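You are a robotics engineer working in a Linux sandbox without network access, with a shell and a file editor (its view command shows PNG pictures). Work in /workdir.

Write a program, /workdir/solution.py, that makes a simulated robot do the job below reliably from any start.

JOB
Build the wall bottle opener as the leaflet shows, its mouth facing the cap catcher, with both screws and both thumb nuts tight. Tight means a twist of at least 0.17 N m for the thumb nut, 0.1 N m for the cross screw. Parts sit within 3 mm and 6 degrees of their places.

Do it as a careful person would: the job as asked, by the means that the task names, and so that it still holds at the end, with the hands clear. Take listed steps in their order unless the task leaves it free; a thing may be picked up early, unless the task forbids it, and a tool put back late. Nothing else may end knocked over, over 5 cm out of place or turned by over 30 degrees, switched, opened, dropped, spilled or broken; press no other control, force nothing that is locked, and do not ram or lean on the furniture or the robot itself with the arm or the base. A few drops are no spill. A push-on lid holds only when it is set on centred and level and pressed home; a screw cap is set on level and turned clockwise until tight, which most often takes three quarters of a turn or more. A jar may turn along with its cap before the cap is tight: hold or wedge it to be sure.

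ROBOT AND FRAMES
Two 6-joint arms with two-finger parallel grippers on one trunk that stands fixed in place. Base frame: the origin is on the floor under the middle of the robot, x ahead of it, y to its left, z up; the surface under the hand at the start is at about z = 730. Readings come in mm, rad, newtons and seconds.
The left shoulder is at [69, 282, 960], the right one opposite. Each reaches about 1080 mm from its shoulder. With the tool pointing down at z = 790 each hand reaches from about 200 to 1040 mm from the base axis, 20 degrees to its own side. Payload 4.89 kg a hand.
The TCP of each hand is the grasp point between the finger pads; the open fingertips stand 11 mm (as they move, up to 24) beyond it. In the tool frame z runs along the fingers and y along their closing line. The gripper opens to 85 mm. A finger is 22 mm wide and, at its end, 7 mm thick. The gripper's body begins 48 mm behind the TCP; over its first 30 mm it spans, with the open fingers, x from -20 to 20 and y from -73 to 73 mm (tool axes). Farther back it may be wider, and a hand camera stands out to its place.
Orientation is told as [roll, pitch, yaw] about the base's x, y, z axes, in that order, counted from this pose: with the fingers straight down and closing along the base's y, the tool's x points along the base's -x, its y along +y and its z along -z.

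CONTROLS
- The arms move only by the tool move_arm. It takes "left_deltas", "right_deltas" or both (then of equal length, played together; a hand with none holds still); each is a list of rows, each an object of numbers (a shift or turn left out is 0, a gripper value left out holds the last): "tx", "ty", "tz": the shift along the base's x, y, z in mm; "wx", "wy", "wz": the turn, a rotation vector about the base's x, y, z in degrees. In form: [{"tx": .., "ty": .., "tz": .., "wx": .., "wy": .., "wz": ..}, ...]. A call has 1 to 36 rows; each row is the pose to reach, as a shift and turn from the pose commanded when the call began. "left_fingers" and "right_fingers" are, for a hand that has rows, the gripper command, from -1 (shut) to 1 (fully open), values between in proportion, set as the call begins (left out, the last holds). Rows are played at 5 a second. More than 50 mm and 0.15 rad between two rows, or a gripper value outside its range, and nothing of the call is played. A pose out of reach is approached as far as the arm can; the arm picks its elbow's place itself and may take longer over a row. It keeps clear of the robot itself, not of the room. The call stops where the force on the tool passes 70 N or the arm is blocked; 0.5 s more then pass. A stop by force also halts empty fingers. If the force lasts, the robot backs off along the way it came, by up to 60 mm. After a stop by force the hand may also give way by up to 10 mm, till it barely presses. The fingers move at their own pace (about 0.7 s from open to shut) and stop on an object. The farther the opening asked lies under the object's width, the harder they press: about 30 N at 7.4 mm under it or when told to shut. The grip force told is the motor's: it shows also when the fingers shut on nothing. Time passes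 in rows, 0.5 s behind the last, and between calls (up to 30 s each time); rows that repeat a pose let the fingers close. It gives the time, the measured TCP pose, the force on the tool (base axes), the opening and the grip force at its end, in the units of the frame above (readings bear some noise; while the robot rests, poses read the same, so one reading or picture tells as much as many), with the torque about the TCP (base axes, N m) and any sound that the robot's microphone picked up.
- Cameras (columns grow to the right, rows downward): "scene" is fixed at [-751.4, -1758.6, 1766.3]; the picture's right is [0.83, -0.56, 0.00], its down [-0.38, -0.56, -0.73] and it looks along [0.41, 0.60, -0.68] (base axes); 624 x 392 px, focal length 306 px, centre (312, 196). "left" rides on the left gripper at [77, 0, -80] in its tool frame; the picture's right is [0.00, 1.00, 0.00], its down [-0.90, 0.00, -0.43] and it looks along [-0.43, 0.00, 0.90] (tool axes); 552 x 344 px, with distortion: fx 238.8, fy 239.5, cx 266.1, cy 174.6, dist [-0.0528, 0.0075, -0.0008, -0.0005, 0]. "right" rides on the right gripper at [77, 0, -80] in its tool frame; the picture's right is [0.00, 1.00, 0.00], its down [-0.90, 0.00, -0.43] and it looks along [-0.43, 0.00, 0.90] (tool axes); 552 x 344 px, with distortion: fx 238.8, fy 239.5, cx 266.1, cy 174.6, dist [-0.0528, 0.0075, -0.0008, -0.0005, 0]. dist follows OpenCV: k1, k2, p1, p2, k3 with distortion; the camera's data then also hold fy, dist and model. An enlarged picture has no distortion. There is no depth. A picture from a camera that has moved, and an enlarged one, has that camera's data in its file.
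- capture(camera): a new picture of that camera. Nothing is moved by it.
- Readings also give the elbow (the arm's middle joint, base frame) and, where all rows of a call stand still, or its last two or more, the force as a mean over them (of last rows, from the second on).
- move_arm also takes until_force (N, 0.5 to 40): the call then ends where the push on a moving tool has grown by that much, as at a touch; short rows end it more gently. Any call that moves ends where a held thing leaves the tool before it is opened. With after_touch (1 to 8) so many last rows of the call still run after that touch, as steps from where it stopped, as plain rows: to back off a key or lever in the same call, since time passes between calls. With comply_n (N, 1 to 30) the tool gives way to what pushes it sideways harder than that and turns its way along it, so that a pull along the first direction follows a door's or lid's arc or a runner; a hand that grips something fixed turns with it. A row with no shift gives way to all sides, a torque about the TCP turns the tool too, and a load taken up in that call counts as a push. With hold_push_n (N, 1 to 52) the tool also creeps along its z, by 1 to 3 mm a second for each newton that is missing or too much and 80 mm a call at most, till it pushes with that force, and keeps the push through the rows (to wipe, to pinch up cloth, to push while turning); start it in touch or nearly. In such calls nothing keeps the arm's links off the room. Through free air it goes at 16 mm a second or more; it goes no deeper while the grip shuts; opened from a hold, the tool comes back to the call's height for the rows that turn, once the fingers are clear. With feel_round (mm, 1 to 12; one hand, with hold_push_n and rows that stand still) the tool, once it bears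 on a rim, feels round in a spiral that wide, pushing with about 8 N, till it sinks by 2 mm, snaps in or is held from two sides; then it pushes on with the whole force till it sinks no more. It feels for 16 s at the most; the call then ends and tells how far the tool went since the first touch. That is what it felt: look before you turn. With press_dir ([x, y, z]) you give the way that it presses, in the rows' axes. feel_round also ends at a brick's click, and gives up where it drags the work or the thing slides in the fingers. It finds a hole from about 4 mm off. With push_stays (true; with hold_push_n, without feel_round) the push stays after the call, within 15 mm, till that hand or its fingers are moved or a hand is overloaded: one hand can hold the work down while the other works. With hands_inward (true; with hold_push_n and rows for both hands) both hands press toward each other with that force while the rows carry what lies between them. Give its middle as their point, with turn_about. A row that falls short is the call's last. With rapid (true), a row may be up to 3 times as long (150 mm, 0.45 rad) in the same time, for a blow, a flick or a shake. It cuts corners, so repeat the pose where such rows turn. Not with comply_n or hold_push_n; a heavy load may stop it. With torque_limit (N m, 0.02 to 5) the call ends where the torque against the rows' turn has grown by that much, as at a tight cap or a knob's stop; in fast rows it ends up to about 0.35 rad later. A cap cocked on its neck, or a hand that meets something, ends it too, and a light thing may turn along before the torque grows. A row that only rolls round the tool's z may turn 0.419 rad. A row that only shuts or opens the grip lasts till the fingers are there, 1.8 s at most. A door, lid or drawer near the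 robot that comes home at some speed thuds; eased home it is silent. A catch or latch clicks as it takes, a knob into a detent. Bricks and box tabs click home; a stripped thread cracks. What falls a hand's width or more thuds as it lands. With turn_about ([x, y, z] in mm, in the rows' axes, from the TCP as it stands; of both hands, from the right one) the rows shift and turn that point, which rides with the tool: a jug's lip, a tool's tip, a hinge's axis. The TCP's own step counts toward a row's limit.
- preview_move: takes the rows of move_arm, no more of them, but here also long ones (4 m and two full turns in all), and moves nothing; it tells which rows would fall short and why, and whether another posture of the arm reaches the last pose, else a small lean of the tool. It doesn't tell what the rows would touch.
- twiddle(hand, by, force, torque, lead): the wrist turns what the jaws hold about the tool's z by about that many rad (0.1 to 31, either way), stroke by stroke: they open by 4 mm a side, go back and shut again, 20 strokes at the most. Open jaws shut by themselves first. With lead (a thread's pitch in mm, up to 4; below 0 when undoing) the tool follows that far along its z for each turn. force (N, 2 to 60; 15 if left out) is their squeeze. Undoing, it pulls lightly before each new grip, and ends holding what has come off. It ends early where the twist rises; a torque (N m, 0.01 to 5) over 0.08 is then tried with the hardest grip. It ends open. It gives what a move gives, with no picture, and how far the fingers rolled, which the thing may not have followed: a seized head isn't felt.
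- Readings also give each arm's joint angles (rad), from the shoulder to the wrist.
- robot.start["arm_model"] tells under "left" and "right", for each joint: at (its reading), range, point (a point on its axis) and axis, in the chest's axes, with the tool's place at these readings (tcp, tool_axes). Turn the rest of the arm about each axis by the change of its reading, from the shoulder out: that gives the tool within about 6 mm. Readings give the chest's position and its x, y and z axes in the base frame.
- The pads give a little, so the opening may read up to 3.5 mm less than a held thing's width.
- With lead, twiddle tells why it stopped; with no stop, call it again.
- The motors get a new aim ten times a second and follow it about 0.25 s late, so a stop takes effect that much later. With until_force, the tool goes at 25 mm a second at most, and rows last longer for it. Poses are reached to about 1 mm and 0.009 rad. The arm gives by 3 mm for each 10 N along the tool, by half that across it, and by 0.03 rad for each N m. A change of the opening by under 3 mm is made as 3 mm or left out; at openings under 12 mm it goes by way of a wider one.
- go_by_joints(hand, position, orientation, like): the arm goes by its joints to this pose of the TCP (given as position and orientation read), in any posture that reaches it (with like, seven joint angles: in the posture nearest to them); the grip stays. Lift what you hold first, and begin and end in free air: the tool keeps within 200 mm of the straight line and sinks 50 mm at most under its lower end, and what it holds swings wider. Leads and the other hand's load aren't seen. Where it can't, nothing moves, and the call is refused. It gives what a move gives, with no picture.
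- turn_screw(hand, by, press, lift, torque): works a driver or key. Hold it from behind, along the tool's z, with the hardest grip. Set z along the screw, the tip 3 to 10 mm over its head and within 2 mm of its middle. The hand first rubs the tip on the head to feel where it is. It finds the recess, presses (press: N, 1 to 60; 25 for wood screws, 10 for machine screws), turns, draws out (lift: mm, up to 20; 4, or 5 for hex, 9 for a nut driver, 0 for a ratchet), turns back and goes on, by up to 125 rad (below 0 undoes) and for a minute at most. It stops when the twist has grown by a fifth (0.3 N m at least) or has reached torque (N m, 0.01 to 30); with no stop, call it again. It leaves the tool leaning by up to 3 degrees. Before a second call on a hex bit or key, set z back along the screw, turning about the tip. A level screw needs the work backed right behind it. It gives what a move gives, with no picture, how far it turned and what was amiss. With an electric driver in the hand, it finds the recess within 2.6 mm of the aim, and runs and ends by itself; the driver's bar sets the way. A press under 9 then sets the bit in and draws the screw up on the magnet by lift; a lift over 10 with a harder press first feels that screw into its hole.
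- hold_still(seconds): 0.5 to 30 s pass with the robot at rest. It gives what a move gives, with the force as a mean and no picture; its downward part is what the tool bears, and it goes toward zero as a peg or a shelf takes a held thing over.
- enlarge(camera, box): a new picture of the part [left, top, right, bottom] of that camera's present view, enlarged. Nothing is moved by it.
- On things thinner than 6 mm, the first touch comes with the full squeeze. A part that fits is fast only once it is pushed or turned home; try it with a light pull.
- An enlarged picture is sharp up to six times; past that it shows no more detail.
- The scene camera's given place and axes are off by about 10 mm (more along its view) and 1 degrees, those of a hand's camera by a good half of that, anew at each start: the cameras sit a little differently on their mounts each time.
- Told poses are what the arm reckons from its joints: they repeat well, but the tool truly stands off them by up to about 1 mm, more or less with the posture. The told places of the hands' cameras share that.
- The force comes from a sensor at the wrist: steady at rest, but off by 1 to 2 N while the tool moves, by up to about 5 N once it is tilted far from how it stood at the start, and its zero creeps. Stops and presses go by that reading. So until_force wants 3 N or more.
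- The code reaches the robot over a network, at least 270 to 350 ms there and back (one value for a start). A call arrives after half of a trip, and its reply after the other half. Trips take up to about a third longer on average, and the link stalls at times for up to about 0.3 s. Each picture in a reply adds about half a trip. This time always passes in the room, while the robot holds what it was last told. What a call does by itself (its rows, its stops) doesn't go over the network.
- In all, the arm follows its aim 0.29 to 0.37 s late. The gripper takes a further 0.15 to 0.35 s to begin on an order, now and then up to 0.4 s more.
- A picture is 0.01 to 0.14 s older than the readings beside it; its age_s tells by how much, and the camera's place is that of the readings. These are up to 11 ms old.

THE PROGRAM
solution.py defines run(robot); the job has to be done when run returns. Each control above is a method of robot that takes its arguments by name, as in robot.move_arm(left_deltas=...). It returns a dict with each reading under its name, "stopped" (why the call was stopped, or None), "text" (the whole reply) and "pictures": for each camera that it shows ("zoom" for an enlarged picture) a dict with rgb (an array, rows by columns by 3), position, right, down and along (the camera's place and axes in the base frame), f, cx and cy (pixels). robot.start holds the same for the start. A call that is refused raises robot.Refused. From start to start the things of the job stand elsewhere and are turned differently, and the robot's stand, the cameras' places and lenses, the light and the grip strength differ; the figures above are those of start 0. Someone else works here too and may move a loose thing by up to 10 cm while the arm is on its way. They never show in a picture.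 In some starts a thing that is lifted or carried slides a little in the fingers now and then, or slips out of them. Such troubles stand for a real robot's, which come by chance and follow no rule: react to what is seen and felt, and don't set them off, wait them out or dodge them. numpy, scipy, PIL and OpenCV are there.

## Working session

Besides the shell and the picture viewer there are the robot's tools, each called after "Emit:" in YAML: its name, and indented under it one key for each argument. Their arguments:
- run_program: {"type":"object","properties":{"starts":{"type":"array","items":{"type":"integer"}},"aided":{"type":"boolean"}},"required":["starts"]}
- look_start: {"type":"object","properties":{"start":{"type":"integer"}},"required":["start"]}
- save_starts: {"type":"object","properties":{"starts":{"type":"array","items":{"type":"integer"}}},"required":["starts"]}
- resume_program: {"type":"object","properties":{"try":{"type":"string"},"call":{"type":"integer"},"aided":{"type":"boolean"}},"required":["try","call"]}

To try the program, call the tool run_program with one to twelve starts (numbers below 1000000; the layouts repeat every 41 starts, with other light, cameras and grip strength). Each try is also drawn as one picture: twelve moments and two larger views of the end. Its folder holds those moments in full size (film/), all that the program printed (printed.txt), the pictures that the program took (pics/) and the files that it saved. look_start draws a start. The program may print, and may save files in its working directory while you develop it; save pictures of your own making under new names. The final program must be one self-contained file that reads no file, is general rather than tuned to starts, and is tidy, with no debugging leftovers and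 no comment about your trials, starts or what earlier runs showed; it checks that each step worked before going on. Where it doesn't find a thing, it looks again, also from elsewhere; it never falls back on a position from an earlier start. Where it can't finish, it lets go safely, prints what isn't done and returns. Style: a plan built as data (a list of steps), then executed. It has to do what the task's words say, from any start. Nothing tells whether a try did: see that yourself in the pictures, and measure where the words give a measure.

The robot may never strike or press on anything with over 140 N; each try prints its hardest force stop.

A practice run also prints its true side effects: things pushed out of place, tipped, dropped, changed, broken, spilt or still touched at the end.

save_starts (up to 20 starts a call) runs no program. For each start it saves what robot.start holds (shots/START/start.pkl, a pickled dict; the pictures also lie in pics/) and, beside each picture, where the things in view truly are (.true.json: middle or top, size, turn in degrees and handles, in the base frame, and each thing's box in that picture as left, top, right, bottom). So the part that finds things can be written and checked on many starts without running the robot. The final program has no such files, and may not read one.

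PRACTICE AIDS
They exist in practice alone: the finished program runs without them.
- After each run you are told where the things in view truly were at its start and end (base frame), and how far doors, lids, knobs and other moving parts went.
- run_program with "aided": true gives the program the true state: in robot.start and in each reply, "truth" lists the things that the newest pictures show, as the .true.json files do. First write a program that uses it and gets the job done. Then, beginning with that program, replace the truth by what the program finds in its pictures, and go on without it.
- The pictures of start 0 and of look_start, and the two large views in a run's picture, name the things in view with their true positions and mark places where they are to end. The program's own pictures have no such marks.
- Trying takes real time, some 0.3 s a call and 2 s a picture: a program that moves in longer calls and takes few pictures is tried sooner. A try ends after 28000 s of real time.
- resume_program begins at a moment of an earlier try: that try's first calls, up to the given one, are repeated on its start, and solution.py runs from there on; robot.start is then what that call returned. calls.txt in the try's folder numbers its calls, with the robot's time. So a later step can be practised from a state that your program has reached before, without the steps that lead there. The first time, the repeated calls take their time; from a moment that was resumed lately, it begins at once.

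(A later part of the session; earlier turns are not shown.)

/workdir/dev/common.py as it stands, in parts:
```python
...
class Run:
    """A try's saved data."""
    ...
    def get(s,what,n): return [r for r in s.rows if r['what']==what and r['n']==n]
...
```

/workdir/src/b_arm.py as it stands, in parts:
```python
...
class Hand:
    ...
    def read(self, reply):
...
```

```bash
cd /workdir && ls runs | tail -20; cat dev/lg.sh; for s in 46 50 55 67; do echo == $s; grep -E "STEP|SETBACK|BUG" runs/022_start$s/log.txt | cut -c1-170 | head -40; done
```

```text
019_start34
019_start5
020_start0
020_start12
020_start34
020_start5
021_start0
021_start5
022_start41
022_start43
022_start46
022_start50
022_start55
022_start58
022_start61
022_start66
022_start67
022_start69
022_start73
022_start78
#!/bin/bash
# lg.sh RUN from to [width] : log lines between two times
awk -v a=$2 -v b=$3 '{t=substr($1,2)+0} t>=a && t<=b' /workdir/runs/$1/log.txt | grep -v "  survey" | sed -E 's/ scores \[.*//; s/\[ +/[/g; s/ +/ /g; s/ \]/]/g' | cut -c1-${4:-170}
== 46
[0s v0] STEP look over the table cpu 0
[81s v20] STEP seat the opener in its pocket cpu 16
[195s v38] SETBACK Setback('the opener is not in its place') confirm:1925 < leave:1933 < seat_part:1949
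[195s v38] STEP seat the opener in its pocket cpu 22
[245s v47] SETBACK Setback('the opener is not in its place') confirm:1925 < leave:1933 < seat_part:1949
[245s v47] STEP seat the opener in its pocket cpu 26
[296s v56] SETBACK Setback('the opener is not in its place') confirm:1925 < leave:1933 < seat_part:1949
[296s v56] STEP seat the opener in its pocket cpu 31
[347s v65] SETBACK Setback('the opener is not in its place') confirm:1925 < leave:1933 < seat_part:1949
[347s v65] STEP seat the opener in its pocket cpu 35
[396s v74] SETBACK Setback('the opener is not in its place') confirm:1925 < leave:1933 < seat_part:1949
[396s v74] STEP seat the opener in its pocket cpu 39
[450s v83] STEP set the first screw in its hole cpu 44
[549s v97] STEP set the second screw in its hole cpu 50
[592s v104] SETBACK Setback('the fingers missed the screw') grasp:1525 < take:1512 < fetch:1622 < pick:1905 < set_screw:1960
[592s v104] STEP set the second screw in its hole cpu 54
[615s v107] SETBACK Setback('the fingers missed the screw') grasp:1525 < take:1512 < fetch:1622 < pick:1905 < set_screw:1960
[615s v107] STEP set the second screw in its hole cpu 57
[642s v110] SETBACK Setback('the fingers missed the screw') grasp:1525 < take:1512 < fetch:1622 < pick:1905 < set_screw:1960
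[642s v110] STEP set the second screw in its hole cpu 60
[670s v113] SETBACK Setback('the fingers missed the screw') grasp:1525 < take:1512 < fetch:1622 < pick:1905 < set_screw:1960
[670s v113] STEP set the second screw in its hole cpu 62
[697s v116] SETBACK Setback('the fingers missed the screw') grasp:1525 < take:1512 < fetch:1622 < pick:1905 < set_screw:1960
[697s v116] STEP set the second screw in its hole cpu 65
[720s v119] SETBACK Refused('row 1 steps farther than a row can; nothing moved') _answer:53 < call:67 < play:190 < follow:208 < take:1506 < fetch:1622 < pick:1905 < set_s
[720s v119] STEP set the second screw in its hole cpu 67
[738s v122] SETBACK Setback('the screw is not where it was seen') take:1501 < fetch:1622 < pick:1905 < set_screw:1960
[738s v122] STEP set the second screw in its hole cpu 69
[751s v125] SETBACK Setback('the screw is not where it was seen') take:1501 < fetch:1622 < pick:1905 < set_screw:1960
== 50
[0s v0] STEP look over the table cpu 0
[79s v20] STEP seat the opener in its pocket cpu 15
[150s v31] STEP set the first screw in its hole cpu 20
[225s v45] STEP set the second screw in its hole cpu 25
[320s v59] STEP drive the first screw tight cpu 31
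[661s v85] SETBACK Setback('the fingers missed the screwdriver') grasp:1525 < hand_over:1675 < put_driver_down:1985 < drive_screw:2042
[661s v85] STEP drive the first screw tight cpu 38
[940s v110] SETBACK Setback('the screw would not go tight') drive_screw:2044
[940s v110] STEP drive the first screw tight cpu 44
[1249s v138] SETBACK Setback('the screw is not in its place') confirm:1925 < drive_screw:2043
[1249s v138] STEP set the first screw in its hole cpu 50
[1257s v140] SETBACK Setback('there is no way to take the screw') shove:1593 < fetch:1620 < pick:1905 < set_screw:1960
[1257s v140] STEP set the first screw in its hole cpu 53
[1268s v142] SETBACK Setback('there is no way to take the screw') shove:1593 < fetch:1620 < pick:1905 < set_screw:1960
[1268s v142] STEP set the first screw in its hole cpu 56
[1279s v144] SETBACK Setback('there is no way to take the screw') shove:1593 < fetch:1620 < pick:1905 < set_screw:1960
[1279s v144] STEP set the first screw in its hole cpu 59
[1289s v146] SETBACK Setback('there is no way to take the screw') shove:1593 < fetch:1620 < pick:1905 < set_screw:1960
[1289s v146] STEP set the first screw in its hole cpu 62
[1300s v148] SETBACK Setback('there is no way to take the screw') shove:1593 < fetch:1620 < pick:1905 < set_screw:1960
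[1300s v148] STEP set the first screw in its hole cpu 65
[1311s v150] SETBACK Setback('there is no way to take the screw') shove:1593 < fetch:1620 < pick:1905 < set_screw:1960
[1311s v150] STEP set the first screw in its hole cpu 68
[1322s v152] SETBACK Setback('there is no way to take the screw') shove:1593 < fetch:1620 < pick:1905 < set_screw:1960
== 55
[0s v0] STEP look over the table cpu 0
[87s v20] STEP seat the opener in its pocket cpu 15
[163s v31] STEP set the first screw in its hole cpu 19
[265s v45] STEP set the second screw in its hole cpu 25
[373s v59] STEP drive the first screw tight cpu 31
[726s v86] STEP drive the second screw tight cpu 47
[901s v95] STEP put the screwdriver back cpu 48
[929s v98] SETBACK Setback('the fingers missed the screwdriver') grasp:1525 < hand_over:1675 < put_driver_down:1985 < return_driver:1997
[929s v98] STEP put the screwdriver back cpu 48
[952s v101] SETBACK Setback('the fingers missed the screwdriver') grasp:1525 < hand_over:1675 < put_driver_down:1985 < return_driver:1997
[952s v101] STEP put the screwdriver back cpu 49
[976s v104] SETBACK Setback('the fingers missed the screwdriver') grasp:1525 < hand_over:1675 < put_driver_down:1985 < return_driver:1997
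[976s v104] STEP put the screwdriver back cpu 50
[999s v107] SETBACK Setback('the fingers missed the screwdriver') grasp:1525 < hand_over:1675 < put_driver_down:1985 < return_driver:1997
[999s v107] STEP put the screwdriver back cpu 50
[1022s v110] SETBACK Setback('the fingers missed the screwdriver') grasp:1525 < hand_over:1675 < put_driver_down:1985 < return_driver:1997
[1022s v110] STEP put the screwdriver back cpu 51
[1046s v113] SETBACK Setback('the fingers missed the screwdriver') grasp:1525 < hand_over:1675 < put_driver_down:1985 < return_driver:1997
[1046s v113] STEP put the screwdriver back cpu 52
[1068s v116] SETBACK Setback('the fingers missed the screwdriver') grasp:1525 < hand_over:1675 < put_driver_down:1985 < return_driver:1997
[1068s v116] STEP put the screwdriver back cpu 52
[1092s v119] SETBACK Setback('the fingers missed the screwdriver') grasp:1525 < hand_over:1675 < put_driver_down:1985 < return_driver:1997
[1092s v119] STEP stand the first side panel in its groove cpu 53
[1115s v122] SETBACK Setback('the fingers missed the screwdriver') grasp:1525 < hand_over:1675 < put_driver_down:1985 < pick:1894 < seat_part:1945
[1115s v122] STEP stand the first side panel in its groove cpu 53
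[1139s v125] SETBACK Setback('the fingers missed the screwdriver') grasp:1525 < hand_over:1675 < put_driver_down:1985 < pick:1894 < seat_part:1945
[1139s v125] STEP stand the first side panel in its groove cpu 54
[1162s v128] SETBACK Setback('the fingers missed the screwdriver') grasp:1525 < hand_over:1675 < put_driver_down:1985 < pick:1894 < seat_part:1945
[1162s v128] STEP stand the first side panel in its groove cpu 55
[1185s v131] SETBACK Setback('the fingers missed the screwdriver') grasp:1525 < hand_over:1675 < put_driver_down:1985 < pick:1894 < seat_part:1945
[1185s v131] STEP stand the first side panel in its groove cpu 55
[1209s v134] SETBACK Setback('the fingers missed the screwdriver') grasp:1525 < hand_over:1675 < put_driver_down:1985 < pick:1894 < seat_part:1945
[1209s v134] STEP stand the first side panel in its groove cpu 56
[1232s v137] SETBACK Setback('the fingers missed the screwdriver') grasp:1525 < hand_over:1675 < put_driver_down:1985 < pick:1894 < seat_part:1945
[1232s v137] STEP stand the first side panel in its groove cpu 57
[1254s v140] SETBACK Setback('the fingers missed the screwdriver') grasp:1525 < hand_over:1675 < put_driver_down:1985 < pick:1894 < seat_part:1945
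[1254s v140] STEP stand the first side panel in its groove cpu 57
[1278s v143] SETBACK Setback('the fingers missed the screwdriver') grasp:1525 < hand_over:1675 < put_driver_down:1985 < pick:1894 < seat_part:1945
== 67
[0s v0] STEP look over the table cpu 0
[76s v20] STEP seat the opener in its pocket cpu 15
[143s v31] STEP set the first screw in its hole cpu 20
[231s v45] STEP set the second screw in its hole cpu 26
[389s v63] STEP drive the first screw tight cpu 36
[678s v81] STEP drive the second screw tight cpu 39
[864s v90] STEP put the screwdriver back cpu 40
[891s v93] SETBACK Setback('the fingers missed the screwdriver') grasp:1525 < hand_over:1675 < put_driver_down:1985 < return_driver:1997
[891s v93] STEP put the screwdriver back cpu 40
[911s v96] SETBACK Setback('the fingers missed the screwdriver') grasp:1525 < hand_over:1675 < put_driver_down:1985 < return_driver:1997
[911s v96] STEP put the screwdriver back cpu 41
[937s v99] SETBACK Setback('the fingers missed the screwdriver') grasp:1525 < hand_over:1675 < put_driver_down:1985 < return_driver:1997
[937s v99] STEP put the screwdriver back cpu 42
[958s v102] SETBACK Setback('the fingers missed the screwdriver') grasp:1525 < hand_over:1675 < put_driver_down:1985 < return_driver:1997
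[958s v102] STEP put the screwdriver back cpu 43
[980s v105] SETBACK Setback('the fingers missed the screwdriver') grasp:1525 < hand_over:1675 < put_driver_down:1985 < return_driver:1997
[980s v105] STEP put the screwdriver back cpu 43
[1001s v108] SETBACK Setback('the fingers missed the screwdriver') grasp:1525 < hand_over:1675 < put_driver_down:1985 < return_driver:1997
[1001s v108] STEP put the screwdriver back cpu 44
[1022s v111] SETBACK Setback('the fingers missed the screwdriver') grasp:1525 < hand_over:1675 < put_driver_down:1985 < return_driver:1997
[1022s v111] STEP put the screwdriver back cpu 45
[1061s v116] STEP stand the first side panel in its groove cpu 47
[1087s v120] SETBACK Setback('the right hand has no way there') cross:1295 < travel:1270 < sight:1798 < corner_first:1842 < press_in:1863 < seat_part:1948
[1087s v120] STEP stand the first side panel in its groove cpu 50
[1166s v131] STEP stand the second side panel in its groove cpu 55
[1229s v142] STEP stand the bottom panel in its groove cpu 59
[1299s v156] SETBACK Setback('the bottom panel is not in its place') confirm:1925 < leave:1933 < seat_part:1949
[1299s v156] STEP stand the bottom panel in its groove cpu 64
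[1354s v172] SETBACK Setback('the bottom panel is not to be found') inspect:1399 < fetch:1609 < pick:1905 < seat_part:1945
[1354s v172] STEP stand the bottom panel in its groove cpu 68
[1402s v186] SETBACK Setback('the bottom panel is not to be found') inspect:1399 < fetch:1609 < pick:1905 < seat_part:1945
[1402s v186] STEP stand the bottom panel in its groove cpu 71
[1452s v200] SETBACK Setback('the bottom panel is not to be found') inspect:1399 < fetch:1609 < pick:1905 < seat_part:1945
[1452s v200] STEP stand the bottom panel in its groove cpu 75
[1502s v214] SETBACK Setback('the bottom panel is not to be found') inspect:1399 < fetch:1609 < pick:1905 < seat_part:1945
[1502s v214] STEP stand the bottom panel in its groove cpu 78
[1556s v228] SETBACK Setback('the bottom panel is not to be found') inspect:1399 < fetch:1609 < pick:1905 < seat_part:1945
[1556s v228] STEP stand the bottom panel in its groove cpu 82
[1606s v242] SETBACK Setback('the bottom panel is not to be found') inspect:1399 < fetch:1609 < pick:1905 < seat_part:1945
[1606s v242] STEP stand the bottom panel in its groove cpu 85
```

```bash
cd /workdir && dev/lg.sh 022_start55 373 980 210; echo; grep -h "grasp screwdriver" runs/022*/log.txt | awk '{print $7, $9}' | sort -n | uniq -c | awk '{printf "%s/%s x%s; ", $2,$3,$1}'
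```

```text
[373s v59] board backboard support 0.9 217 moved [-0.25 0.51 0.46] err [0.8 -0.4 0.2] yaw 0 tilt 0/0
[373s v59] confirm screw support 0.57 310 off [0.39 -0.21 2.88] [1.29 -0.35 -0.] err [0.8 -0.7 -3.] yaw 179 tilt 1/0
[373s v59] STEP drive the first screw tight cpu 31
[384s v61] recognised backboard right support 0.99 fill 0.63 at [808. -97. 771.] err [1.4 -0.4 0.2] yaw -0 tilt 0/0
[384s v61] shove backboard right 0.6 [925.43 -4.27 757.67] [-21.47 -27.64 -0.]
[416s v63] recognised backboard right support 0.99 fill 0.65 at [804. -109. 771.] err [1. -0.2 0.] yaw -0 tilt 0/0
[427s v65] recognised backboard right support 0.99 fill 0.62 at [804. -109. 771.] err [1.2 -0.2 0.] yaw -0 tilt 0/0
[427s v65] shove backboard right 0.6 [920.65 -22.14 757.67] [-18.11 -22.65 -0.]
[459s v67] recognised backboard right support 0.56 fill 0.7 at [801. -112. 771.] err [0.8 6.3 0.] yaw -1 tilt 0/0
[470s v69] recognised backboard right support 0.97 fill 0.63 at [801. -118. 771.] err [0.6 -0.2 0.] yaw -1 tilt 0/0
[470s v69] shove backboard right 0.6 [941.99 -38.07 757.67] [-16.04 -19.18 -0.]
[501s v71] recognised backboard right support 0.95 fill 0.63 at [798. -124. 771.] err [0.9 -0.2 0.] yaw 0 tilt 0/0
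[516s v73] recognised screwdriver left support 0.66 fill 0.6 at [973. 301. 742.] err [0.9 -0.8 -3.3] yaw -0 tilt 87/0
[516s v73] leg screwdriver left grip 2 last lean 12
[519s v74] last look screwdriver support 0.66 514 moved [-1.38 1.05 0.02] err [-0.4 0.2 -3.3] yaw 0 tilt 87/0
[527s v74] grasp screwdriver left opening 27.3 of 25 force [-0.2 -0.21 1.72]
[529s v75] load screwdriver support 0.68 474 slid [0.07 0.31 -0.11] [0.06 0.23 0.21] err [-1.2 -1.2 -3.2] yaw 0 tilt 87/1
[534s v76] load screwdriver support 0.6 471 slid [0.26 0.02 0.14] [0.01 0.43 0.03] err [0.2 -4.4 -0.8] yaw -0 tilt 37/49
[541s v77] hand-over screwdriver support 0.54 391 moved [0.75 -0.3 1.43] err [0.9 -5.7 0.7] yaw -1 tilt 37/49
[546s v77] grasp screwdriver right opening 33.5 of 32 force [1.32 0.21 1.09]
[560s v78] board backboard support 1.0 262 moved [-1.06 0.14 0.06] err [-0.1 -0.1 0.1] yaw 0 tilt 0/0
[560s v80] load screwdriver support 0.74 570 slid [0.07 -0.19 -0.06] [0.14 0.44 -0.] err [3.2 1.1 3.] yaw -5 tilt 1/86
[620s v80] turn_screw tip [0.37 1.17 24.74] held [1.09 -0.45 184.16] None | turned: 13.038
[622s v81] board backboard support 0.99 439 moved [0.79 0.03 -0.38] err [0.7 -0.1 -0.3] yaw 0 tilt 0/0
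[622s v83] load screwdriver support 0.74 558 slid [0.72 0.2 -0.1] [-0.13 0.63 0.] err [0. -2.8 3.5] yaw -14 tilt 1/86
[684s v83] turn_screw tip [1.57 -0.01 22.62] held [2.93 -0.01 184.04] None | turned: 15.324
[685s v84] board backboard support 0.98 440 moved [-0.06 -0.08 -0.22] err [0.6 -0.2 -0.5] yaw 0 tilt 0/0
[685s v86] load screwdriver support 0.74 559 slid [-0.25 0.21 0.05] [-0.05 -0.39 -0.] err [-1.4 -3.7 2.7] yaw 54 tilt 0/86
[724s v86] turn_screw tip [0.93 0.9 16.79] held [1.98 0.28 184.1] 'the twist has grown' | turned: 5.463
[726s v86] STEP drive the second screw tight cpu 47
[732s v87] board backboard support 1.0 244 moved [-0.36 -0.53 0.48] err [0.2 -0.7 -0.1] yaw 0 tilt 0/0
[732s v89] load screwdriver support 0.64 552 slid [0.39 0.15 -0.12] [-0.35 0.43 0.01] err [3.9 -0.1 3.5] yaw -11 tilt 1/85
[796s v89] turn_screw tip [0.83 0.59 24.12] held [3.14 1.05 183.97] None | turned: 13.91
[798s v90] board backboard support 0.99 435 moved [0.65 0.52 -0.1] err [0.9 -0.2 -0.2] yaw 0 tilt 0/0
[798s v92] load screwdriver support 0.69 551 slid [0.75 0.12 -0.08] [-0.08 0.67 0.] err [-0.2 -3.2 3.5] yaw -21 tilt 1/86
[860s v92] turn_screw tip [1.06 0.72 21.9] held [5.08 1.3 183.85] None | turned: 15.324
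[861s v93] board backboard support 0.99 476 moved [-0.18 -0.01 -0.09] err [0.7 -0.2 -0.3] yaw 0 tilt 0/0
[861s v95] load screwdriver support 0.63 556 slid [0.38 0.1 -0.05] [0.01 0.3 -0.] err [-0.7 -2.8 2.8] yaw -20 tilt 1/86
[899s v95] turn_screw tip [1.23 -0.93 16.23] held [6. 1.39 183.78] 'the twist has grown' | turned: 4.171
[901s v95] STEP put the screwdriver back cpu 48
[908s v97] load screwdriver support 0.82 525 slid [1.92 0.03 -4.48] [-0.08 1.04 0.] err [0.6 -4.2 6.9] yaw 1 tilt 35/123
[915s v98] hand-over screwdriver support 0.75 328 moved [-1.27 3.46 2.36] err [-0.7 -0.8 9.2] yaw 1 tilt 36/123
[919s v98] grasp screwdriver left opening 28.1 of 25 force [0.9 1.09 2.3]
[929s v98] SETBACK Setback('the fingers missed the screwdriver') grasp:1525 < hand_over:1675 < put_driver_down:1985 < return_driver:1997
[929s v98] STEP put the screwdriver back cpu 48
[930s v100] load screwdriver support 0.81 522 slid [0.15 -0.02 -0.07] [-0.01 0.09 0.] err [0.9 -4.9 7.3] yaw 1 tilt 36/123
[938s v101] hand-over screwdriver support 0.73 329 moved [-1.36 3.52 2.44] err [-0.5 -0.4 9.7] yaw 1 tilt 36/123
[943s v101] grasp screwdriver left opening 28.1 of 25 force [0.92 1.2 2.21]
[952s v101] SETBACK Setback('the fingers missed the screwdriver') grasp:1525 < hand_over:1675 < put_driver_down:1985 < return_driver:1997
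[952s v101] STEP put the screwdriver back cpu 49
[954s v103] load screwdriver support 0.82 524 slid [0.15 0.01 -0.09] [-0.01 0.15 -0.] err [0.6 -4.9 6.9] yaw 1 tilt 36/123
[962s v104] hand-over screwdriver support 0.74 327 moved [-1.13 3.39 1.7] err [-0.5 -0.5 8.6] yaw 1 tilt 35/123
[966s v104] grasp screwdriver left opening 28.1 of 25 force [0.3 0.97 2.34]
[976s v104] SETBACK Setback('the fingers missed the screwdriver') grasp:1525 < hand_over:1675 < put_driver_down:1985 < return_driver:1997
[976s v104] STEP put the screwdriver back cpu 50
[978s v106] load screwdriver support 0.82 527 slid [0.19 0.04 -0.07] [-0.02 0.13 0.] err [0.6 -4.2 6.8] yaw 1 tilt 35/123

0.0/32 x1; 24.2/25 x1; 24.3/25 x3; 24.6/25 x1; 24.7/25 x2; 25.0/25 x2; 25.1/25 x1; 25.3/25 x1; 25.5/25 x4; 25.6/25 x1; 26.3/25 x1; 26.5/25 x1; 26.6/25 x1; 26.9/25 x3; 27.1/25 x3; 27.2/25 x5; 27.3/25 x4; 27.4/25 x4; 27.5/25 x6; 27.8/25 x1; 28.0/25 x7; 28.1/25 x20; 28.4/25 x1; 28.8/25 x1; 29.9/32 x1; 30.0/32 x2; 31.3/32 x1; 31.8/32 x1; 32.3/32 x1; 32.6/32 x2; 32.9/32 x1; 33.1/32 x1; 33.3/32 x2; 33.4/32 x2; 33.5/32 x6; 33.6/32 x2; 33.9/32 x1; 34.3/32 x2; 
```

```bash
cd /workdir && dev/lg.sh 022_start50 320 1270 230
```

```text
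[320s v59] board backboard support 0.83 233 moved [-0.91 -1.45 -0.19] err [-0.5 -1. -0.3] yaw 0 tilt 0/0
[320s v59] confirm screw support 0.54 308 off [0.18 -0.63 6.17] [-6.77 -0.61 -0.] err [0.5 -1.6 -0.3] yaw 30 tilt 7/0
[320s v59] STEP drive the first screw tight cpu 31
[328s v61] recognised screwdriver left support 0.67 fill 0.59 at [765. 349. 744.] err [-1. -1.6 -1.2] yaw 1 tilt 87/0
[328s v61] leg screwdriver left grip 0 last lean 3
[331s v62] last look screwdriver support 0.63 526 moved [0.56 0.33 -0.06] err [-0.4 -1.2 -1.3] yaw 0 tilt 87/0
[339s v62] grasp screwdriver left opening 27.3 of 25 force [0.52 -0.47 0.63]
[340s v63] load screwdriver support 0.69 444 slid [0.35 -0.63 3.33] [0.02 2.18 0.78] err [-1.1 -1.1 -4.7] yaw 0 tilt 85/0
[345s v64] load screwdriver support 0.77 462 slid [-0.12 0.25 0.02] [-0.02 -0.16 -0.21] err [0.5 -4.4 -3.] yaw 0 tilt 44/41
[351s v65] hand-over screwdriver support 0.63 385 moved [-0.24 0.15 1.96] err [0.2 -5.2 -1.1] yaw -0 tilt 44/41
[356s v65] grasp screwdriver right opening 33.5 of 32 force [-1.58 -0.2 1.18]
[369s v66] board backboard support 1.0 300 moved [-0.23 1.21 0.62] err [-0.7 0.2 0.3] yaw -0 tilt 0/0
[369s v68] load screwdriver support 0.61 574 slid [-0.37 -0.54 -0.02] [0.17 -0.13 0.] err [3.6 2.8 3.1] yaw -91 tilt 0/85
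[437s v68] turn_screw tip [-1.87 -1.34 23.87] held [-1.24 -0.84 183.45] 'the bit has found no recess' | turned: 0.0
[439s v69] board backboard support 1.0 277 moved [0.21 -0.13 0.01] err [-0.5 0.1 0.3] yaw -0 tilt 0/0
[439s v71] load screwdriver support 0.5 587 slid [0.97 0.15 -0.02] [0.02 0.66 -0.] err [5.2 -0.1 3.6] yaw -17 tilt 0/84
[508s v71] turn_screw tip [-1.16 2.27 25.28] held [0.9 -0.72 183.43] 'the bit has found no recess' | turned: 0.0
[509s v72] board backboard support 0.99 280 moved [0.02 0.11 0.] err [-0.5 0.2 0.3] yaw -0 tilt 0/0
[509s v74] load screwdriver support 0.63 590 slid [3.21 0.49 -2.06] [-0.57 3.29 0.02] err [3.2 0.3 5.] yaw -6 tilt 4/83
[518s v76] load screwdriver support 0.79 554 slid [0.31 0.06 -0.19] [0.03 0.64 -0.01] err [2.6 -2.8 3.9] yaw -4 tilt 45/84
[525s v77] hand-over screwdriver support 0.7 390 moved [1.43 -2.28 -0.91] err [4.1 -5.1 3.] yaw -4 tilt 46/84
[530s v77] grasp screwdriver left opening 24.2 of 25 force [2.63 2.2 -0.44]
[541s v78] load screwdriver support 0.7 249 slid [2.02 -0.53 -3.63] [0.01 4.61 0.05] err [3.7 -1.4 3.6] yaw -5 tilt 49/87
[547s v79] hand-over screwdriver support 0.14 234 moved [-0.76 1. 1.56] err [2.9 -0.4 5.2] yaw -5 tilt 50/86
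[551s v79] grasp screwdriver right opening 34.3 of 32 force [-1.1 2.75 4.6]
[564s v80] board backboard support 0.99 308 moved [-0.08 -0.19 0.1] err [-0.6 0. 0.4] yaw -0 tilt 0/0
[564s v82] load screwdriver support 0.16 604 slid [-0.08 -0.18 0.03] [-0.04 -0. 0.] err [0.3 7.3 4.9] yaw 145 tilt 0/87
[632s v82] turn_screw tip [-2.1 -1. 17.18] held [-0.22 -0.1 184.66] 'the bit has found no recess' | turned: 0.0
[639s v84] load screwdriver support 0.17 574 slid [-0.87 -0.33 -0.02] [0.12 -0.55 0.] err [-4.9 -2.2 5.3] yaw 5 tilt 53/139
[646s v85] hand-over screwdriver support 0.37 334 moved [1.35 1.02 0.25] err [-3.5 -1.2 5.5] yaw 6 tilt 53/139
[651s v85] grasp screwdriver left opening 28.1 of 25 force [2.66 3.05 -1.5]
[661s v85] SETBACK Setback('the fingers missed the screwdriver') grasp:1525 < hand_over:1675 < put_driver_down:1985 < drive_screw:2042
[661s v85] STEP drive the first screw tight cpu 38
[665s v86] board backboard support 0.99 300 moved [-0.28 0.04 -0.04] err [-0.8 0.1 0.3] yaw -0 tilt 0/0
[665s v88] load screwdriver support 0.34 571 slid [0.3 -0.16 0.06] [0.08 -0.05 0.] err [2.1 4.4 5.] yaw 112 tilt 1/87
[734s v88] turn_screw tip [-3.68 -2.38 17.17] held [-1.86 -0.95 184.69] 'the bit has found no recess' | turned: 0.0
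[735s v89] board backboard support 1.0 291 moved [0.52 0.09 -0.09] err [-0.3 0.2 0.3] yaw -0 tilt 0/0
[735s v91] load screwdriver support 0.31 569 slid [0.33 -0.19 0.02] [-0.03 0.17 0.] err [0.9 1.3 5.3] yaw -29 tilt 5/87
[773s v91] turn_screw tip [1.67 20.87 16.68] held [-1.22 -1.08 184.71] 'the bit has left its recess' | turned: 3.159
[774s v92] board backboard support 0.99 428 moved [-0.44 -4.7 0.21] err [0.2 -0.5 0.5] yaw -1 tilt 0/0
[774s v94] load screwdriver support 0.65 516 slid [-1.72 0.96 -0.53] [-0.23 -1.26 -0.01] err [0.7 1.6 5.6] yaw -15 tilt 5/87
[807s v94] turn_screw tip [-7.89 -7.35 14.99] held [-5.17 0.3 184.14] 'the bit has left its recess' | turned: 6.074
[808s v95] board backboard support 0.94 257 moved [-0.15 -3.95 -0.2] err [0.1 -0.5 0.3] yaw 0 tilt 0/0
[808s v97] load screwdriver support 0.64 527 slid [-0.01 -0.18 0.02] [0.09 -0.46 0.] err [0.8 -2.8 5.] yaw -36 tilt 4/86
[834s v97] turn_screw tip [-1.4 4.32 22.59] held [-5.99 -0.05 184.14] 'the bit has left its recess' | turned: 0.716
[835s v98] board backboard support 1.0 450 moved [-0.06 0.08 0.04] err [0. -0.4 0.3] yaw 0 tilt 0/0
[835s v100] load screwdriver support 0.77 529 slid [1.21 -0.36 0.08] [0.41 0.52 0.02] err [-1.5 -4.1 5.1] yaw -23 tilt 2/84
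[862s v100] turn_screw tip [-2.06 4.04 23.33] held [-3.85 -1.14 184.25] 'the bit has left its recess' | turned: 0.785
[864s v101] board backboard support 0.99 432 moved [0.22 -0.08 0.] err [0.2 -0.5 0.3] yaw 0 tilt 0/0
[864s v103] load screwdriver support 0.75 532 slid [0.61 -0.19 0.08] [0.23 0.34 0.01] err [0.2 -4.5 4.9] yaw -17 tilt 1/84
[885s v103] turn_screw tip [-4.68 0.56 22.25] held [-2.64 -1.74 184.34] 'the bit has left its recess' | turned: 0.803
[890s v105] load screwdriver support 0.8 540 slid [2.9 -0.25 -1.67] [0.27 3.52 0.] err [1.6 -5.1 4.2] yaw -3 tilt 51/91
[897s v106] hand-over screwdriver support 0.76 335 moved [2.61 1.51 -3.32] err [4.2 -3.6 -0.2] yaw -4 tilt 51/91
[901s v106] grasp screwdriver left opening 25.0 of 25 force [1.53 2.72 -0.83]
[929s v108] recognised screwdriver left support 0.42 fill 0.62 at [767. 350. 744.] err [-0.5 -1.9 0.8] yaw -0 tilt 87/79
[940s v110] board backboard support 0.66 270 moved [0.37 -0.57 0.33] err [0.6 -1.1 0.6] yaw 1 tilt 0/0
[940s v110] confirm screw support 0.49 307 off [0.61 -0.44 3.02] [-0.45 -1.65 0.] err [1. 0.1 -1.4] yaw -159 tilt 2/0
[940s v110] SETBACK Setback('the screw would not go tight') drive_screw:2044
[940s v110] STEP drive the first screw tight cpu 44
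[948s v112] recognised screwdriver left support 0.44 fill 0.67 at [767. 350. 744.] err [-0.5 -2.5 0.8] yaw -0 tilt 87/79
[948s v112] leg screwdriver left grip 0 last lean 3
[951s v113] last look screwdriver support 0.39 526 moved [0.36 0.93 0.03] err [-0.1 -1.5 0.8] yaw -1 tilt 87/79
[959s v113] grasp screwdriver left opening 24.6 of 25 force [-0.09 -0.51 1.26]
[960s v114] load screwdriver support 0.6 354 slid [-0.15 0.59 2.75] [-0.02 -0.02 0.38] err [-0.5 -3. -1.7] yaw -1 tilt 87/79
[965s v115] load screwdriver support 0.82 401 slid [-0.45 -1.19 -0.01] [0.1 -1.59 1.1] err [4. -2.3 -1.] yaw -3 tilt 47/81
[972s v116] hand-over screwdriver support 0.66 375 moved [-0.47 1.56 0.67] err [3.5 -0.7 -0.4] yaw -5 tilt 45/81
[976s v116] grasp screwdriver right opening 30.0 of 32 force [0.75 0.27 0.86]
[990s v117] board backboard support 1.0 282 moved [-0.86 0.21 -0.21] err [-0.2 -0.9 0.4] yaw 0 tilt 0/0
[990s v119] load screwdriver support 0.53 504 slid [-0.02 -0.06 -0.03] [-0.06 0.32 0.] err [-1.2 3.5 1.1] yaw -98 tilt 0/87
[1056s v119] turn_screw tip [-0.42 -1.73 20.13] held [0.29 0.04 183.83] None | turned: 13.928
[1058s v120] board backboard support 0.99 450 moved [0.02 0.29 -0.25] err [-0.2 -0.6 0.2] yaw 0 tilt 0/0
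[1058s v122] load screwdriver support 0.75 503 slid [-0.13 0.01 0.03] [-0.03 -0.12 0.] err [3.1 -2.2 0.1] yaw -111 tilt 0/87
[1125s v122] turn_screw tip [0.47 0.04 17.85] held [-0.05 0.1 183.86] None | turned: 15.307
[1127s v123] board backboard support 1.0 463 moved [0.51 0.04 0.12] err [0.3 -0.5 0.3] yaw 0 tilt 0/0
[1127s v125] load screwdriver support 0.76 499 slid [-0.08 0.1 0.07] [-0. -0.1 -0.] err [2.9 -2.1 0.6] yaw -77 tilt 0/87
[1151s v125] turn_screw tip [-0.09 0.07 12.96] held [-0.3 0.21 183.93] 'the twist has grown' | turned: 0.035
[1152s v126] board backboard support 1.0 263 moved [0.01 0.33 0.14] err [0.3 -0.2 0.4] yaw 0 tilt 0/0
[1152s v128] load screwdriver support 0.62 503 slid [0.09 -0.1 -0.01] [-0. 0.22 0.] err [3.7 0.9 0.6] yaw -57 tilt 0/87
[1173s v128] turn_screw tip [0.55 -0.04 12.64] held [0.18 0.12 183.92] 'the twist has grown' | turned: 0.035
[1174s v129] board backboard support 0.96 295 moved [-0.26 -0.08 -0.24] err [0. -0.3 0.2] yaw 0 tilt 0/0
[1174s v131] load screwdriver support 0.66 505 slid [0. 0.19 0.02] [-0.17 -0.03 0.] err [3.9 0.2 0.3] yaw -48 tilt 0/86
[1192s v131] turn_screw tip [0.09 -0.22 13.15] held [0.13 0.62 183.94] 'the twist has grown' | turned: 0.052
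[1198s v133] load screwdriver support 0.77 503 slid [0.62 -0.13 -0.07] [0.05 0.9 -0.] err [4.1 0.2 -0.2] yaw -4 tilt 53/91
[1205s v134] hand-over screwdriver support 0.75 312 moved [0.61 -3.92 -0.76] err [4.7 -2.7 0.] yaw -4 tilt 54/92
[1210s v134] grasp screwdriver left opening 25.0 of 25 force [0.71 3.07 -0.74]
[1237s v136] recognised screwdriver left support 0.61 fill 0.59 at [766. 346. 744.] err [-0.7 -5.2 0.8] yaw -2 tilt 87/79
[1249s v138] board backboard support 0.6 264 moved [0.51 -1.2 0.33] err [0.6 -1.5 0.5] yaw 1 tilt 0/0
[1249s v138] confirm screw support 0.65 234 off [0.19 -0.32 -2.13] [2.22 -1.58 -0.] err [0.6 -0.2 -1.7] yaw -144 tilt 3/0
[1249s v138] SETBACK Setback('the screw is not in its place') confirm:1925 < drive_screw:2043
[1249s v138] STEP set the first screw in its hole cpu 50
[1257s v140] recognised screw left support 0.69 fill 0.45 at [694. 78. 759.] err [-0. 0.8 11.1] yaw -21 tilt 180/0
[1257s v140] leg screw NONE
[1257s v140] SETBACK Setback('there is no way to take the screw') shove:1593 < fetch:1620 < pick:1905 < set_screw:1960
[1257s v140] STEP set the first screw in its hole cpu 53
[1268s v142] recognised screw left support 0.71 fill 0.46 at [694. 77. 759.] err [-0.2 -0.3 11.1] yaw -21 tilt 180/0
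[1268s v142] leg screw NONE
[1268s v142] SETBACK Setback('there is no way to take the screw') shove:1593 < fetch:1620 < pick:1905 < set_screw:1960
[1268s v142] STEP set the first screw in its hole cpu 56
```

```bash
cd /workdir && cat dev/ov.py | head -60; python3 dev/ov.py 022_start50 3 0.9 67 68 71 74 82 119
```

```text
"""ov.py RUN cols scale n n ... : pictures with the chosen fits drawn; a number with r is drawn raw"""
exec(open('/workdir/dev/common.py').read())
cols,scale=int(sys.argv[2]),float(sys.argv[3]); ims=[];labels=[];runs={}
for a in sys.argv[4:]:
    name,a=a.split(':') if ':' in a else (sys.argv[1],a)
    r=runs.setdefault(name,None) or Run(name); runs[name]=r
    n=int(a.rstrip('r')); v=r.view(n)
    fits=[] if a.endswith('r') else r.get('best',n) or r.get('best',n+1)[:1]
    ims.append(draw(v,[(KINDS[f['kind']].shape,f['pose']) for f in fits])); labels.append(f'{name} v{n} {v.hand.side}')
show(ims,cols,'a',labels,scale)
```

View /workdir/pics/a.png

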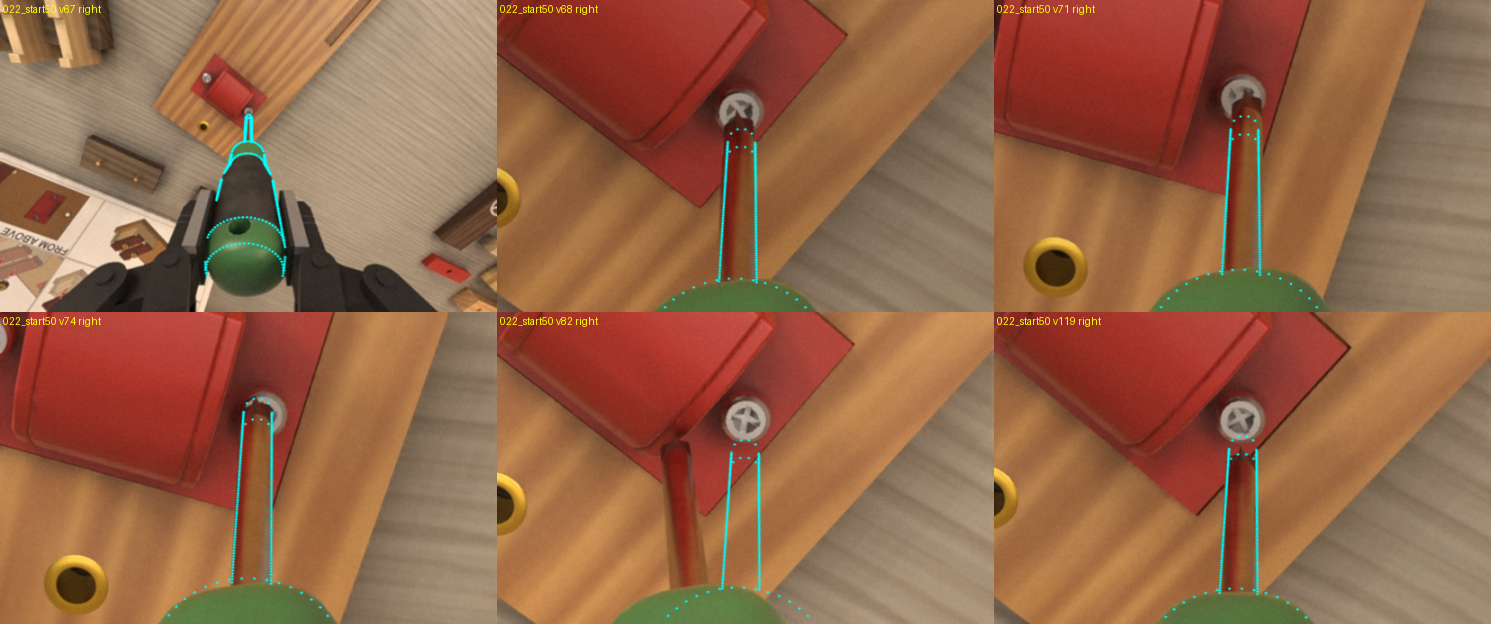

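```bash
cd /workdir && grep -h -A1 "SHORT" runs/022*/log.txt | sed -E 's/\[ +/[/g; s/ +/ /g' | cut -c1-420 | head -30; python3 - <<'E'
exec(open('/workdir/dev/common.py').read())
r=Run('022_start50')
for d in r.get('view',68):
    print([t for t in d['truth'] if 'driver' in t['name']])
E
```

```text
[821s v102] SHORT left goal [720.34 144.24 944.37] [0. -0. -1.] at [720.11 143.15 950.19] force [-1.5 -0.6 23.5] wrist [720.34 144.24 1186.37] joints [0.21 0.57 0. 1.32 1.9 1.57 0.01] every row is in reach
[821s v102] SETBACK Setback('the left hand fell short by 6 mm (None)') follow:214 < move:218 < settle:222 < poise:2018 < drive_screw:2028
--
[830s v105] SHORT left goal [580. 0. 940.] [0. -0.71 -0.71] at [577.31 0.75 921.09] force [-1. 0.3 -0.9] wrist [580. 171.39 1110.85] joints [0.21 0.43 0. 1.88 2.48 0.81 0.27] every row is in reach
[830s v105] SETBACK Setback('the left hand fell short by 19 mm (None)') follow:214 < cross:1303 < travel:1270 < hand_over:1663 < drive_screw:2030
--
[1580s v156] SHORT left goal [779.64 144.82 940.63] [0. 0. -1.] at [779.51 144.75 944.99] force [-1.5 -0.3 15.6] wrist [779.64 144.82 1182.63] joints [0.19 0.71 0. 1.09 1.81 1.57 0. ] every row is in reach
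[1580s v156] SETBACK Setback('the left hand fell short by 4 mm (None)') follow:214 < move:218 < settle:222 < poise:2018 < drive_screw:2028
--
[169s v27] SHORT right goal [400. -600. 1000.] [-0. 0. -1.] at [518.5 54.6 790.6] force [0. 1.6 -0.3] wrist [400. -600. 1242.] joints [0.6 0.65 0. 1.67 2.32 1.57 -0.23] every row is in reach
[169s v27] SETBACK Setback('the right hand fell short by 697 mm (stopped in row 1 (right hand): the held thing left the tool; the commanded pose is now the measured one)') follow:214 < cross:1303 < park:1276 < travel:1268 < look_at:1358 < whereabouts:1386 < inspect:1393 < fetch:1609 < pick:1905 < seat_part:1945
--
[1129s v143] SHORT left goal [727.93 284.43 947.51] [0. -0. -1.] at [728.43 284.53 951.6 ] force [-0.9 -1.1 15.8] wrist [727.93 284.43 1189.51] joints [0. 0.5 0. 1.44 1.94 1.57 0. ] every row is in reach
[1129s v143] SETBACK Setback('the left hand fell short by 4 mm (None)') follow:214 < move:218 < settle:222 < poise:2018 < drive_screw:2028
--
[1136s v146] SHORT left goal [726.72 284.77 947.2 ] [0. -0. -1.] at [727.03 284.23 951.6 ] force [-0.8 -1.2 25.4] wrist [726.72 284.77 1189.2 ] joints [0. 0.5 0. 1.45 1.94 1.57 0. ] every row is in reach
[1136s v146] SETBACK Setback('the left hand fell short by 4 mm (None)') follow:214 < move:218 < settle:222 < poise:2018 < drive_screw:2028
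--
[1216s v152] SHORT left goal [726.96 285.61 946.71] [0. 0. -1.] at [729.43 285.43 952. ] force [-0.6 -0.1 37.1] wrist [726.96 285.61 1188.71] joints [-0. 0.5 0. 1.44 1.93 1.57 0. ] every row is in reach
[1216s v152] SETBACK Setback('the left hand fell short by 6 mm (None)') follow:214 < move:218 < settle:222 < poise:2018 < drive_screw:2028
--
[1348s v161] SHORT left goal [726.48 284.76 946.38] [0. -0. -1.] at [727.53 285.53 952.6 ] force [-1.5 -0.1 24. ] wrist [726.48 284.76 1188.38] joints [0. 0.49 0. 1.45 1.94 1.57 0. ] every row is in reach
[1348s v161] SETBACK Setback('the left hand fell short by 6 mm (None)') follow:214 < move:218 < settle:222 < poise:2018 < drive_screw:2028
--
[1382s v167] SHORT left goal [742.41 225.42 945.75] [0. -0. -1.] at [742.73 225.63 953.2 ] force [-2. -0.2 35. ] wrist [742.41 225.42 1187.75] joints [0.09 0.56 0. 1.35 1.91 1.57 -0. ] every row is in reach
[1382s v167] SETBACK Setback('the left hand fell short by 7 mm (None)') follow:214 < move:218 < settle:222 < poise:2018 < drive_screw:2028
--
[1387s v170] SHORT left goal [743.26 225.7 945.78] [-0. 0. -1.] at [744.13 226.33 941.7 ] force [-0.6 0.5 20.1] wrist [743.26 225.7 1187.78] joints [0.09 0.57 0. 1.34 1.92 1.57 -0. ] every row is in reach
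[1387s v170] SETBACK Setback('the left hand fell short by 4 mm (None)') follow:214 < move:218 < settle:222 < poise:2018 < drive_screw:2028
--
[{'name': 'cross screwdriver', 'centre': [690.0, 87.0, 879.0], 'size': [204.0, 34.0, 31.0], 'yaw': -146.0, 'tilt': 85, 'foot_top_z': [775.0, 982.0], 'handles': [[694.0, 90.0, 935.0]]}]
```

```bash
cd /workdir && dev/lg.sh 022_start46 549 740 200; for s in 41 58; do grep -B5 "missed the screw'" runs/022_start$s/log.txt | sed -E 's/ scores \[.*//; s/\[ +/[/g; s/ +/ /g' | cut -c1-170; done
```

```text
[549s v97] board backboard support 0.66 238 moved [-0.1 -0.57 -0.36] err [0.4 0.5 -0.4] yaw 0 tilt 0/0
[549s v97] confirm screw support 0.49 308 off [-0.56 0.46 5.98] [1.19 0.55 0.] err [-0.1 0.2 -0.5] yaw 110 tilt 1/0
[549s v97] STEP set the second screw in its hole cpu 50
[565s v99] recognised screw left support 0.35 fill 0.43 at [868. 380. 734.] err [39. 205. 0.4] yaw -84 tilt 74/74
[579s v103] recognised screw left support 0.43 fill 0.43 at [867. 380. 736.] err [38.1 204.6 1.8] yaw -82 tilt 84/74
[579s v103] leg screw left grip 10 stop at [500. 293. 732.] lean 6
[582s v104] last look screw support 0.35 206 moved [-0.04 -0.11 0.01] err [38.1 204.5 1.9] yaw -80 tilt 84/74
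[591s v104] grasp screw left opening 6.0 of 10.9 force [-0.81 -0.64 0.65]
[592s v104] SETBACK Setback('the fingers missed the screw') grasp:1525 < take:1512 < fetch:1622 < pick:1905 < set_screw:1960
[592s v104] STEP set the second screw in its hole cpu 54
[602s v106] recognised screw left support 0.38 fill 0.45 at [867. 380. 736.] err [38. 204.8 1.8] yaw -80 tilt 84/74
[602s v106] leg screw left grip 8 stop at [500. 293. 732.] lean 24
[605s v107] last look screw support 0.35 195 moved [-0.47 0.19 0.] err [37.5 205. 1.9] yaw -83 tilt 84/74
[613s v107] grasp screw left opening 6.4 of 10.9 force [0.08 -0.15 0.66]
[615s v107] SETBACK Setback('the fingers missed the screw') grasp:1525 < take:1512 < fetch:1622 < pick:1905 < set_screw:1960
[615s v107] STEP set the second screw in its hole cpu 57
[624s v109] recognised screw left support 0.41 fill 0.42 at [867. 380. 736.] err [38.1 204.8 1.8] yaw -82 tilt 84/74
[624s v109] leg screw left grip 11 stop at [495. 295. 732.] lean 6
[632s v110] last look screw support 0.33 237 moved [-0.23 0.54 0.] err [37.9 205.3 1.9] yaw -83 tilt 84/74
[640s v110] grasp screw left opening 6.0 of 10.9 force [-1.06 -0.87 0.72]
[642s v110] SETBACK Setback('the fingers missed the screw') grasp:1525 < take:1512 < fetch:1622 < pick:1905 < set_screw:1960
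[642s v110] STEP set the second screw in its hole cpu 60
[657s v112] recognised screw left support 0.43 fill 0.44 at [867. 380. 736.] err [38. 205.2 1.8] yaw -83 tilt 84/74
[657s v112] leg screw left grip 12 stop at [500. 293. 732.] lean 21
[660s v113] last look screw support 0.35 207 moved [0.01 -0.34 0.] err [38. 204.9 1.9] yaw -82 tilt 84/74
[668s v113] grasp screw left opening 6.0 of 10.9 force [-1.09 -0.46 0.68]
[670s v113] SETBACK Setback('the fingers missed the screw') grasp:1525 < take:1512 < fetch:1622 < pick:1905 < set_screw:1960
[670s v113] STEP set the second screw in its hole cpu 62
[680s v115] recognised screw left support 0.37 fill 0.43 at [867. 380. 736.] err [38.1 205.2 1.8] yaw -81 tilt 84/74
[680s v115] leg screw left grip 9 stop at [495. 295. 732.] lean 24
[688s v116] last look screw support 0.32 230 moved [-0.23 0.94 0.] err [37.9 206.2 1.8] yaw -81 tilt 84/74
[696s v116] grasp screw left opening 6.0 of 10.9 force [0.41 -0.07 0.25]
[697s v116] SETBACK Setback('the fingers missed the screw') grasp:1525 < take:1512 < fetch:1622 < pick:1905 < set_screw:1960
[697s v116] STEP set the second screw in its hole cpu 65
[712s v118] recognised screw left support 0.38 fill 0.43 at [867. 381. 736.] err [38. 205.9 1.8] yaw -83 tilt 84/74
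[712s v118] leg screw left grip 13 stop at [500. -233. 732.] lean 21
[720s v119] last look screw support 0.34 230 moved [-0.54 -0.59 -0.01] err [37.4 205.3 1.8] yaw -68 tilt 84/74
[720s v119] SETBACK Refused('row 1 steps farther than a row can; nothing moved') _answer:53 < call:67 < play:190 < follow:208 < take:1506 < fetch:1622 < pick:1905 < set_screw:1960
[720s v119] STEP set the second screw in its hole cpu 67
[735s v121] recognised screw left support 0.36 fill 0.42 at [868. 381. 734.] err [38.9 205.9 0.4] yaw -86 tilt 74/74
[735s v121] leg screw left grip 2 stop at [500. 293. 732.] lean 0
[738s v122] last look screw support 0.27 203 moved [1.07 0.74 -0.] err [40. 206.6 0.4] yaw -95 tilt 74/74
[738s v122] SETBACK Setback('the screw is not where it was seen') take:1501 < fetch:1622 < pick:1905 < set_screw:1960
[738s v122] STEP set the second screw in its hole cpu 69
[331s v55] load screw support 0.67 133 slid [0.13 0.13 -0.03] [-0.01 -0.09 -0.02] err [-0. -0.6 -0. ] yaw 8 tilt 75/74
[357s v57] recognised screw left support 0.6 fill 0.75 at [540. 120. 734.] err [-0.7 0.1 0.4] yaw 42 tilt 74/74
[357s v57] leg screw left grip 1 last lean 60
[362s v58] last look screw support 0.68 204 moved [0.61 -2.23 -0.02] err [-0.1 -2.2 0.4] yaw 45 tilt 74/74
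[370s v58] grasp screw left opening 0.0 of 10.9 force [-0.14 -1.56 -0.26]
[372s v58] SETBACK Setback('the fingers missed the screw') grasp:1525 < take:1512 < fetch:1622 < pick:1905 < set_screw:1960
[512s v66] recognised backboard right support 0.57 fill 0.66 at [785. -38. 771.] err [-6.9 -1.1 0. ] yaw 0 tilt 0/0
[522s v68] recognised screw right support 0.66 fill 0.62 at [894. -228. 734.] err [0.7 -0.6 0.4] yaw -1 tilt 74/74
[522s v68] leg screw right grip 2 stop at [580. 27. 732.] lean 0
[526s v69] last look screw support 0.65 205 moved [-0.34 0.36 0.01] err [0.4 -0.2 0.4] yaw 1 tilt 74/74
[536s v69] grasp screw right opening 0.0 of 10.9 force [0.23 1.42 0.05]
[538s v69] SETBACK Setback('the fingers missed the screw') grasp:1525 < take:1512 < fetch:1622 < pick:1905 < set_screw:1960
```

```bash
cd /workdir && dev/lg.sh 022_start58 75 200 200; grep "survey" runs/022_start46/log.txt | cut -c1-150 | tail -9; python3 dev/ov.py 022_start46 4 0.7 98 99 100r 103
```

```text
[84s v20] lens left 0.96 1 [-5.5 2.86 2.44] [0.27 0.4 -0.39] [-0.97 0.31 0.54]
[84s v20] STEP seat the opener in its pocket cpu 15
[106s v22] recognised opener left support 0.88 fill 0.81 at [1019. 207. 746.] err [0.9 0.3 0.] yaw 0 tilt 0/0
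[106s v22] leg opener left grip 21 stop at [530. 50. 765.] lean 30
[111s v23] last look opener support 0.6 191 moved [0.79 -0.58 0.19] err [1.7 -0.2 0.2] yaw 0 tilt 0/0
[120s v23] grasp opener left opening 51.8 of 52 force [0.26 -0.22 -1.43]
[121s v24] load opener support 0.59 169 slid [0.14 0.2 -0.17] [-0.01 0.77 0.01] err [0.5 -0.3 -0.3] yaw 0 tilt 1/0
[145s v26] recognised opener left support 0.92 fill 0.84 at [521. 57. 746.] err [0.2 -0.2 0.] yaw -0 tilt 0/0
[145s v26] leg opener right grip 1 last lean 0
[157s v27] last look opener support 0.87 243 moved [0.35 0.43 0.35] err [0.6 0.3 0.3] yaw -1 tilt 0/0
[165s v27] grasp opener right opening 41.9 of 40.6 force [0.44 0.88 0.39]
[167s v27] CALL right {} stopped in row 3 (right hand): the held thing left the tool; the commanded pose is now the measured one [] at [518.5 54.2 787.7]
[167s v27] SETBACK Setback('the opener slipped out of the fingers') lose:201 < play:195 < follow:208 < move:218 < take:1515 < fetch:1622 < pick:1905 < seat_part:1945
[167s v27] STEP seat the opener in its pocket cpu 20
[169s v27] CALL right {} stopped in row 1 (right hand): the held thing left the tool; the commanded pose is now the measured one [] at [518.5 54.6 790.6]
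[169s v27] SHORT right goal [400. -600. 1000.] [-0. 0. -1.] at [518.5 54.6 790.6] force [0. 1.6 -0.3] wrist [400. -600. 1242.] joints [0.6 0.65 0. 1.67 2.32 1.57 -0.23] every row is in reach
[169s v27] SETBACK Setback('the right hand fell short by 697 mm (stopped in row 1 (right hand): the held thing left the tool; the commanded pose is now the measured one)') follow:214 < cross:1303 < pa
[169s v27] STEP seat the opener in its pocket cpu 21
[198s v31] recognised opener left support 0.9 fill 0.83 at [519. 56. 746.] err [0.8 0.2 0.] yaw -0 tilt 0/0
[198s v31] leg opener right grip 1 last lean 0
[81s v20]   survey screw block  [863. 180. 741.] err [0.2 0.1 0. ] yaw 0 tilt 0/0
[81s v20]   survey opener  [800. 291. 746.] err [ 0.9 -0.2  0. ] yaw -0 tilt 0/0
[81s v20]   survey slat  [ 808. -289.  736.] err [0.9 0.  0. ] yaw -0 tilt 0/0
[81s v20]   survey slat  [ 853. -140.  736.] err [ 0.5 -0.3  0. ] yaw 0 tilt 0/0
[81s v20]   survey screwdriver  [769. 370. 744.] err [ -4.5 -18.1  -1.2] yaw -13 tilt 87/0
[81s v20]   survey thumb nut  [709. 283. 738.] err [0.4 0.4 0.5] yaw 86 tilt 0/0
[81s v20]   survey thumb nut  [870. -88. 738.] err [ 0.5 -0.1  0.5] yaw 24 tilt 0/0
[81s v20]   survey screw  [869. 379. 734.] err [ 39.8 203.9   0.4] yaw -71 tilt 74/74
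[81s v20]   survey screw  [847. 106. 734.] err [ 0.6 -0.   0.4] yaw -8 tilt 74/74
```

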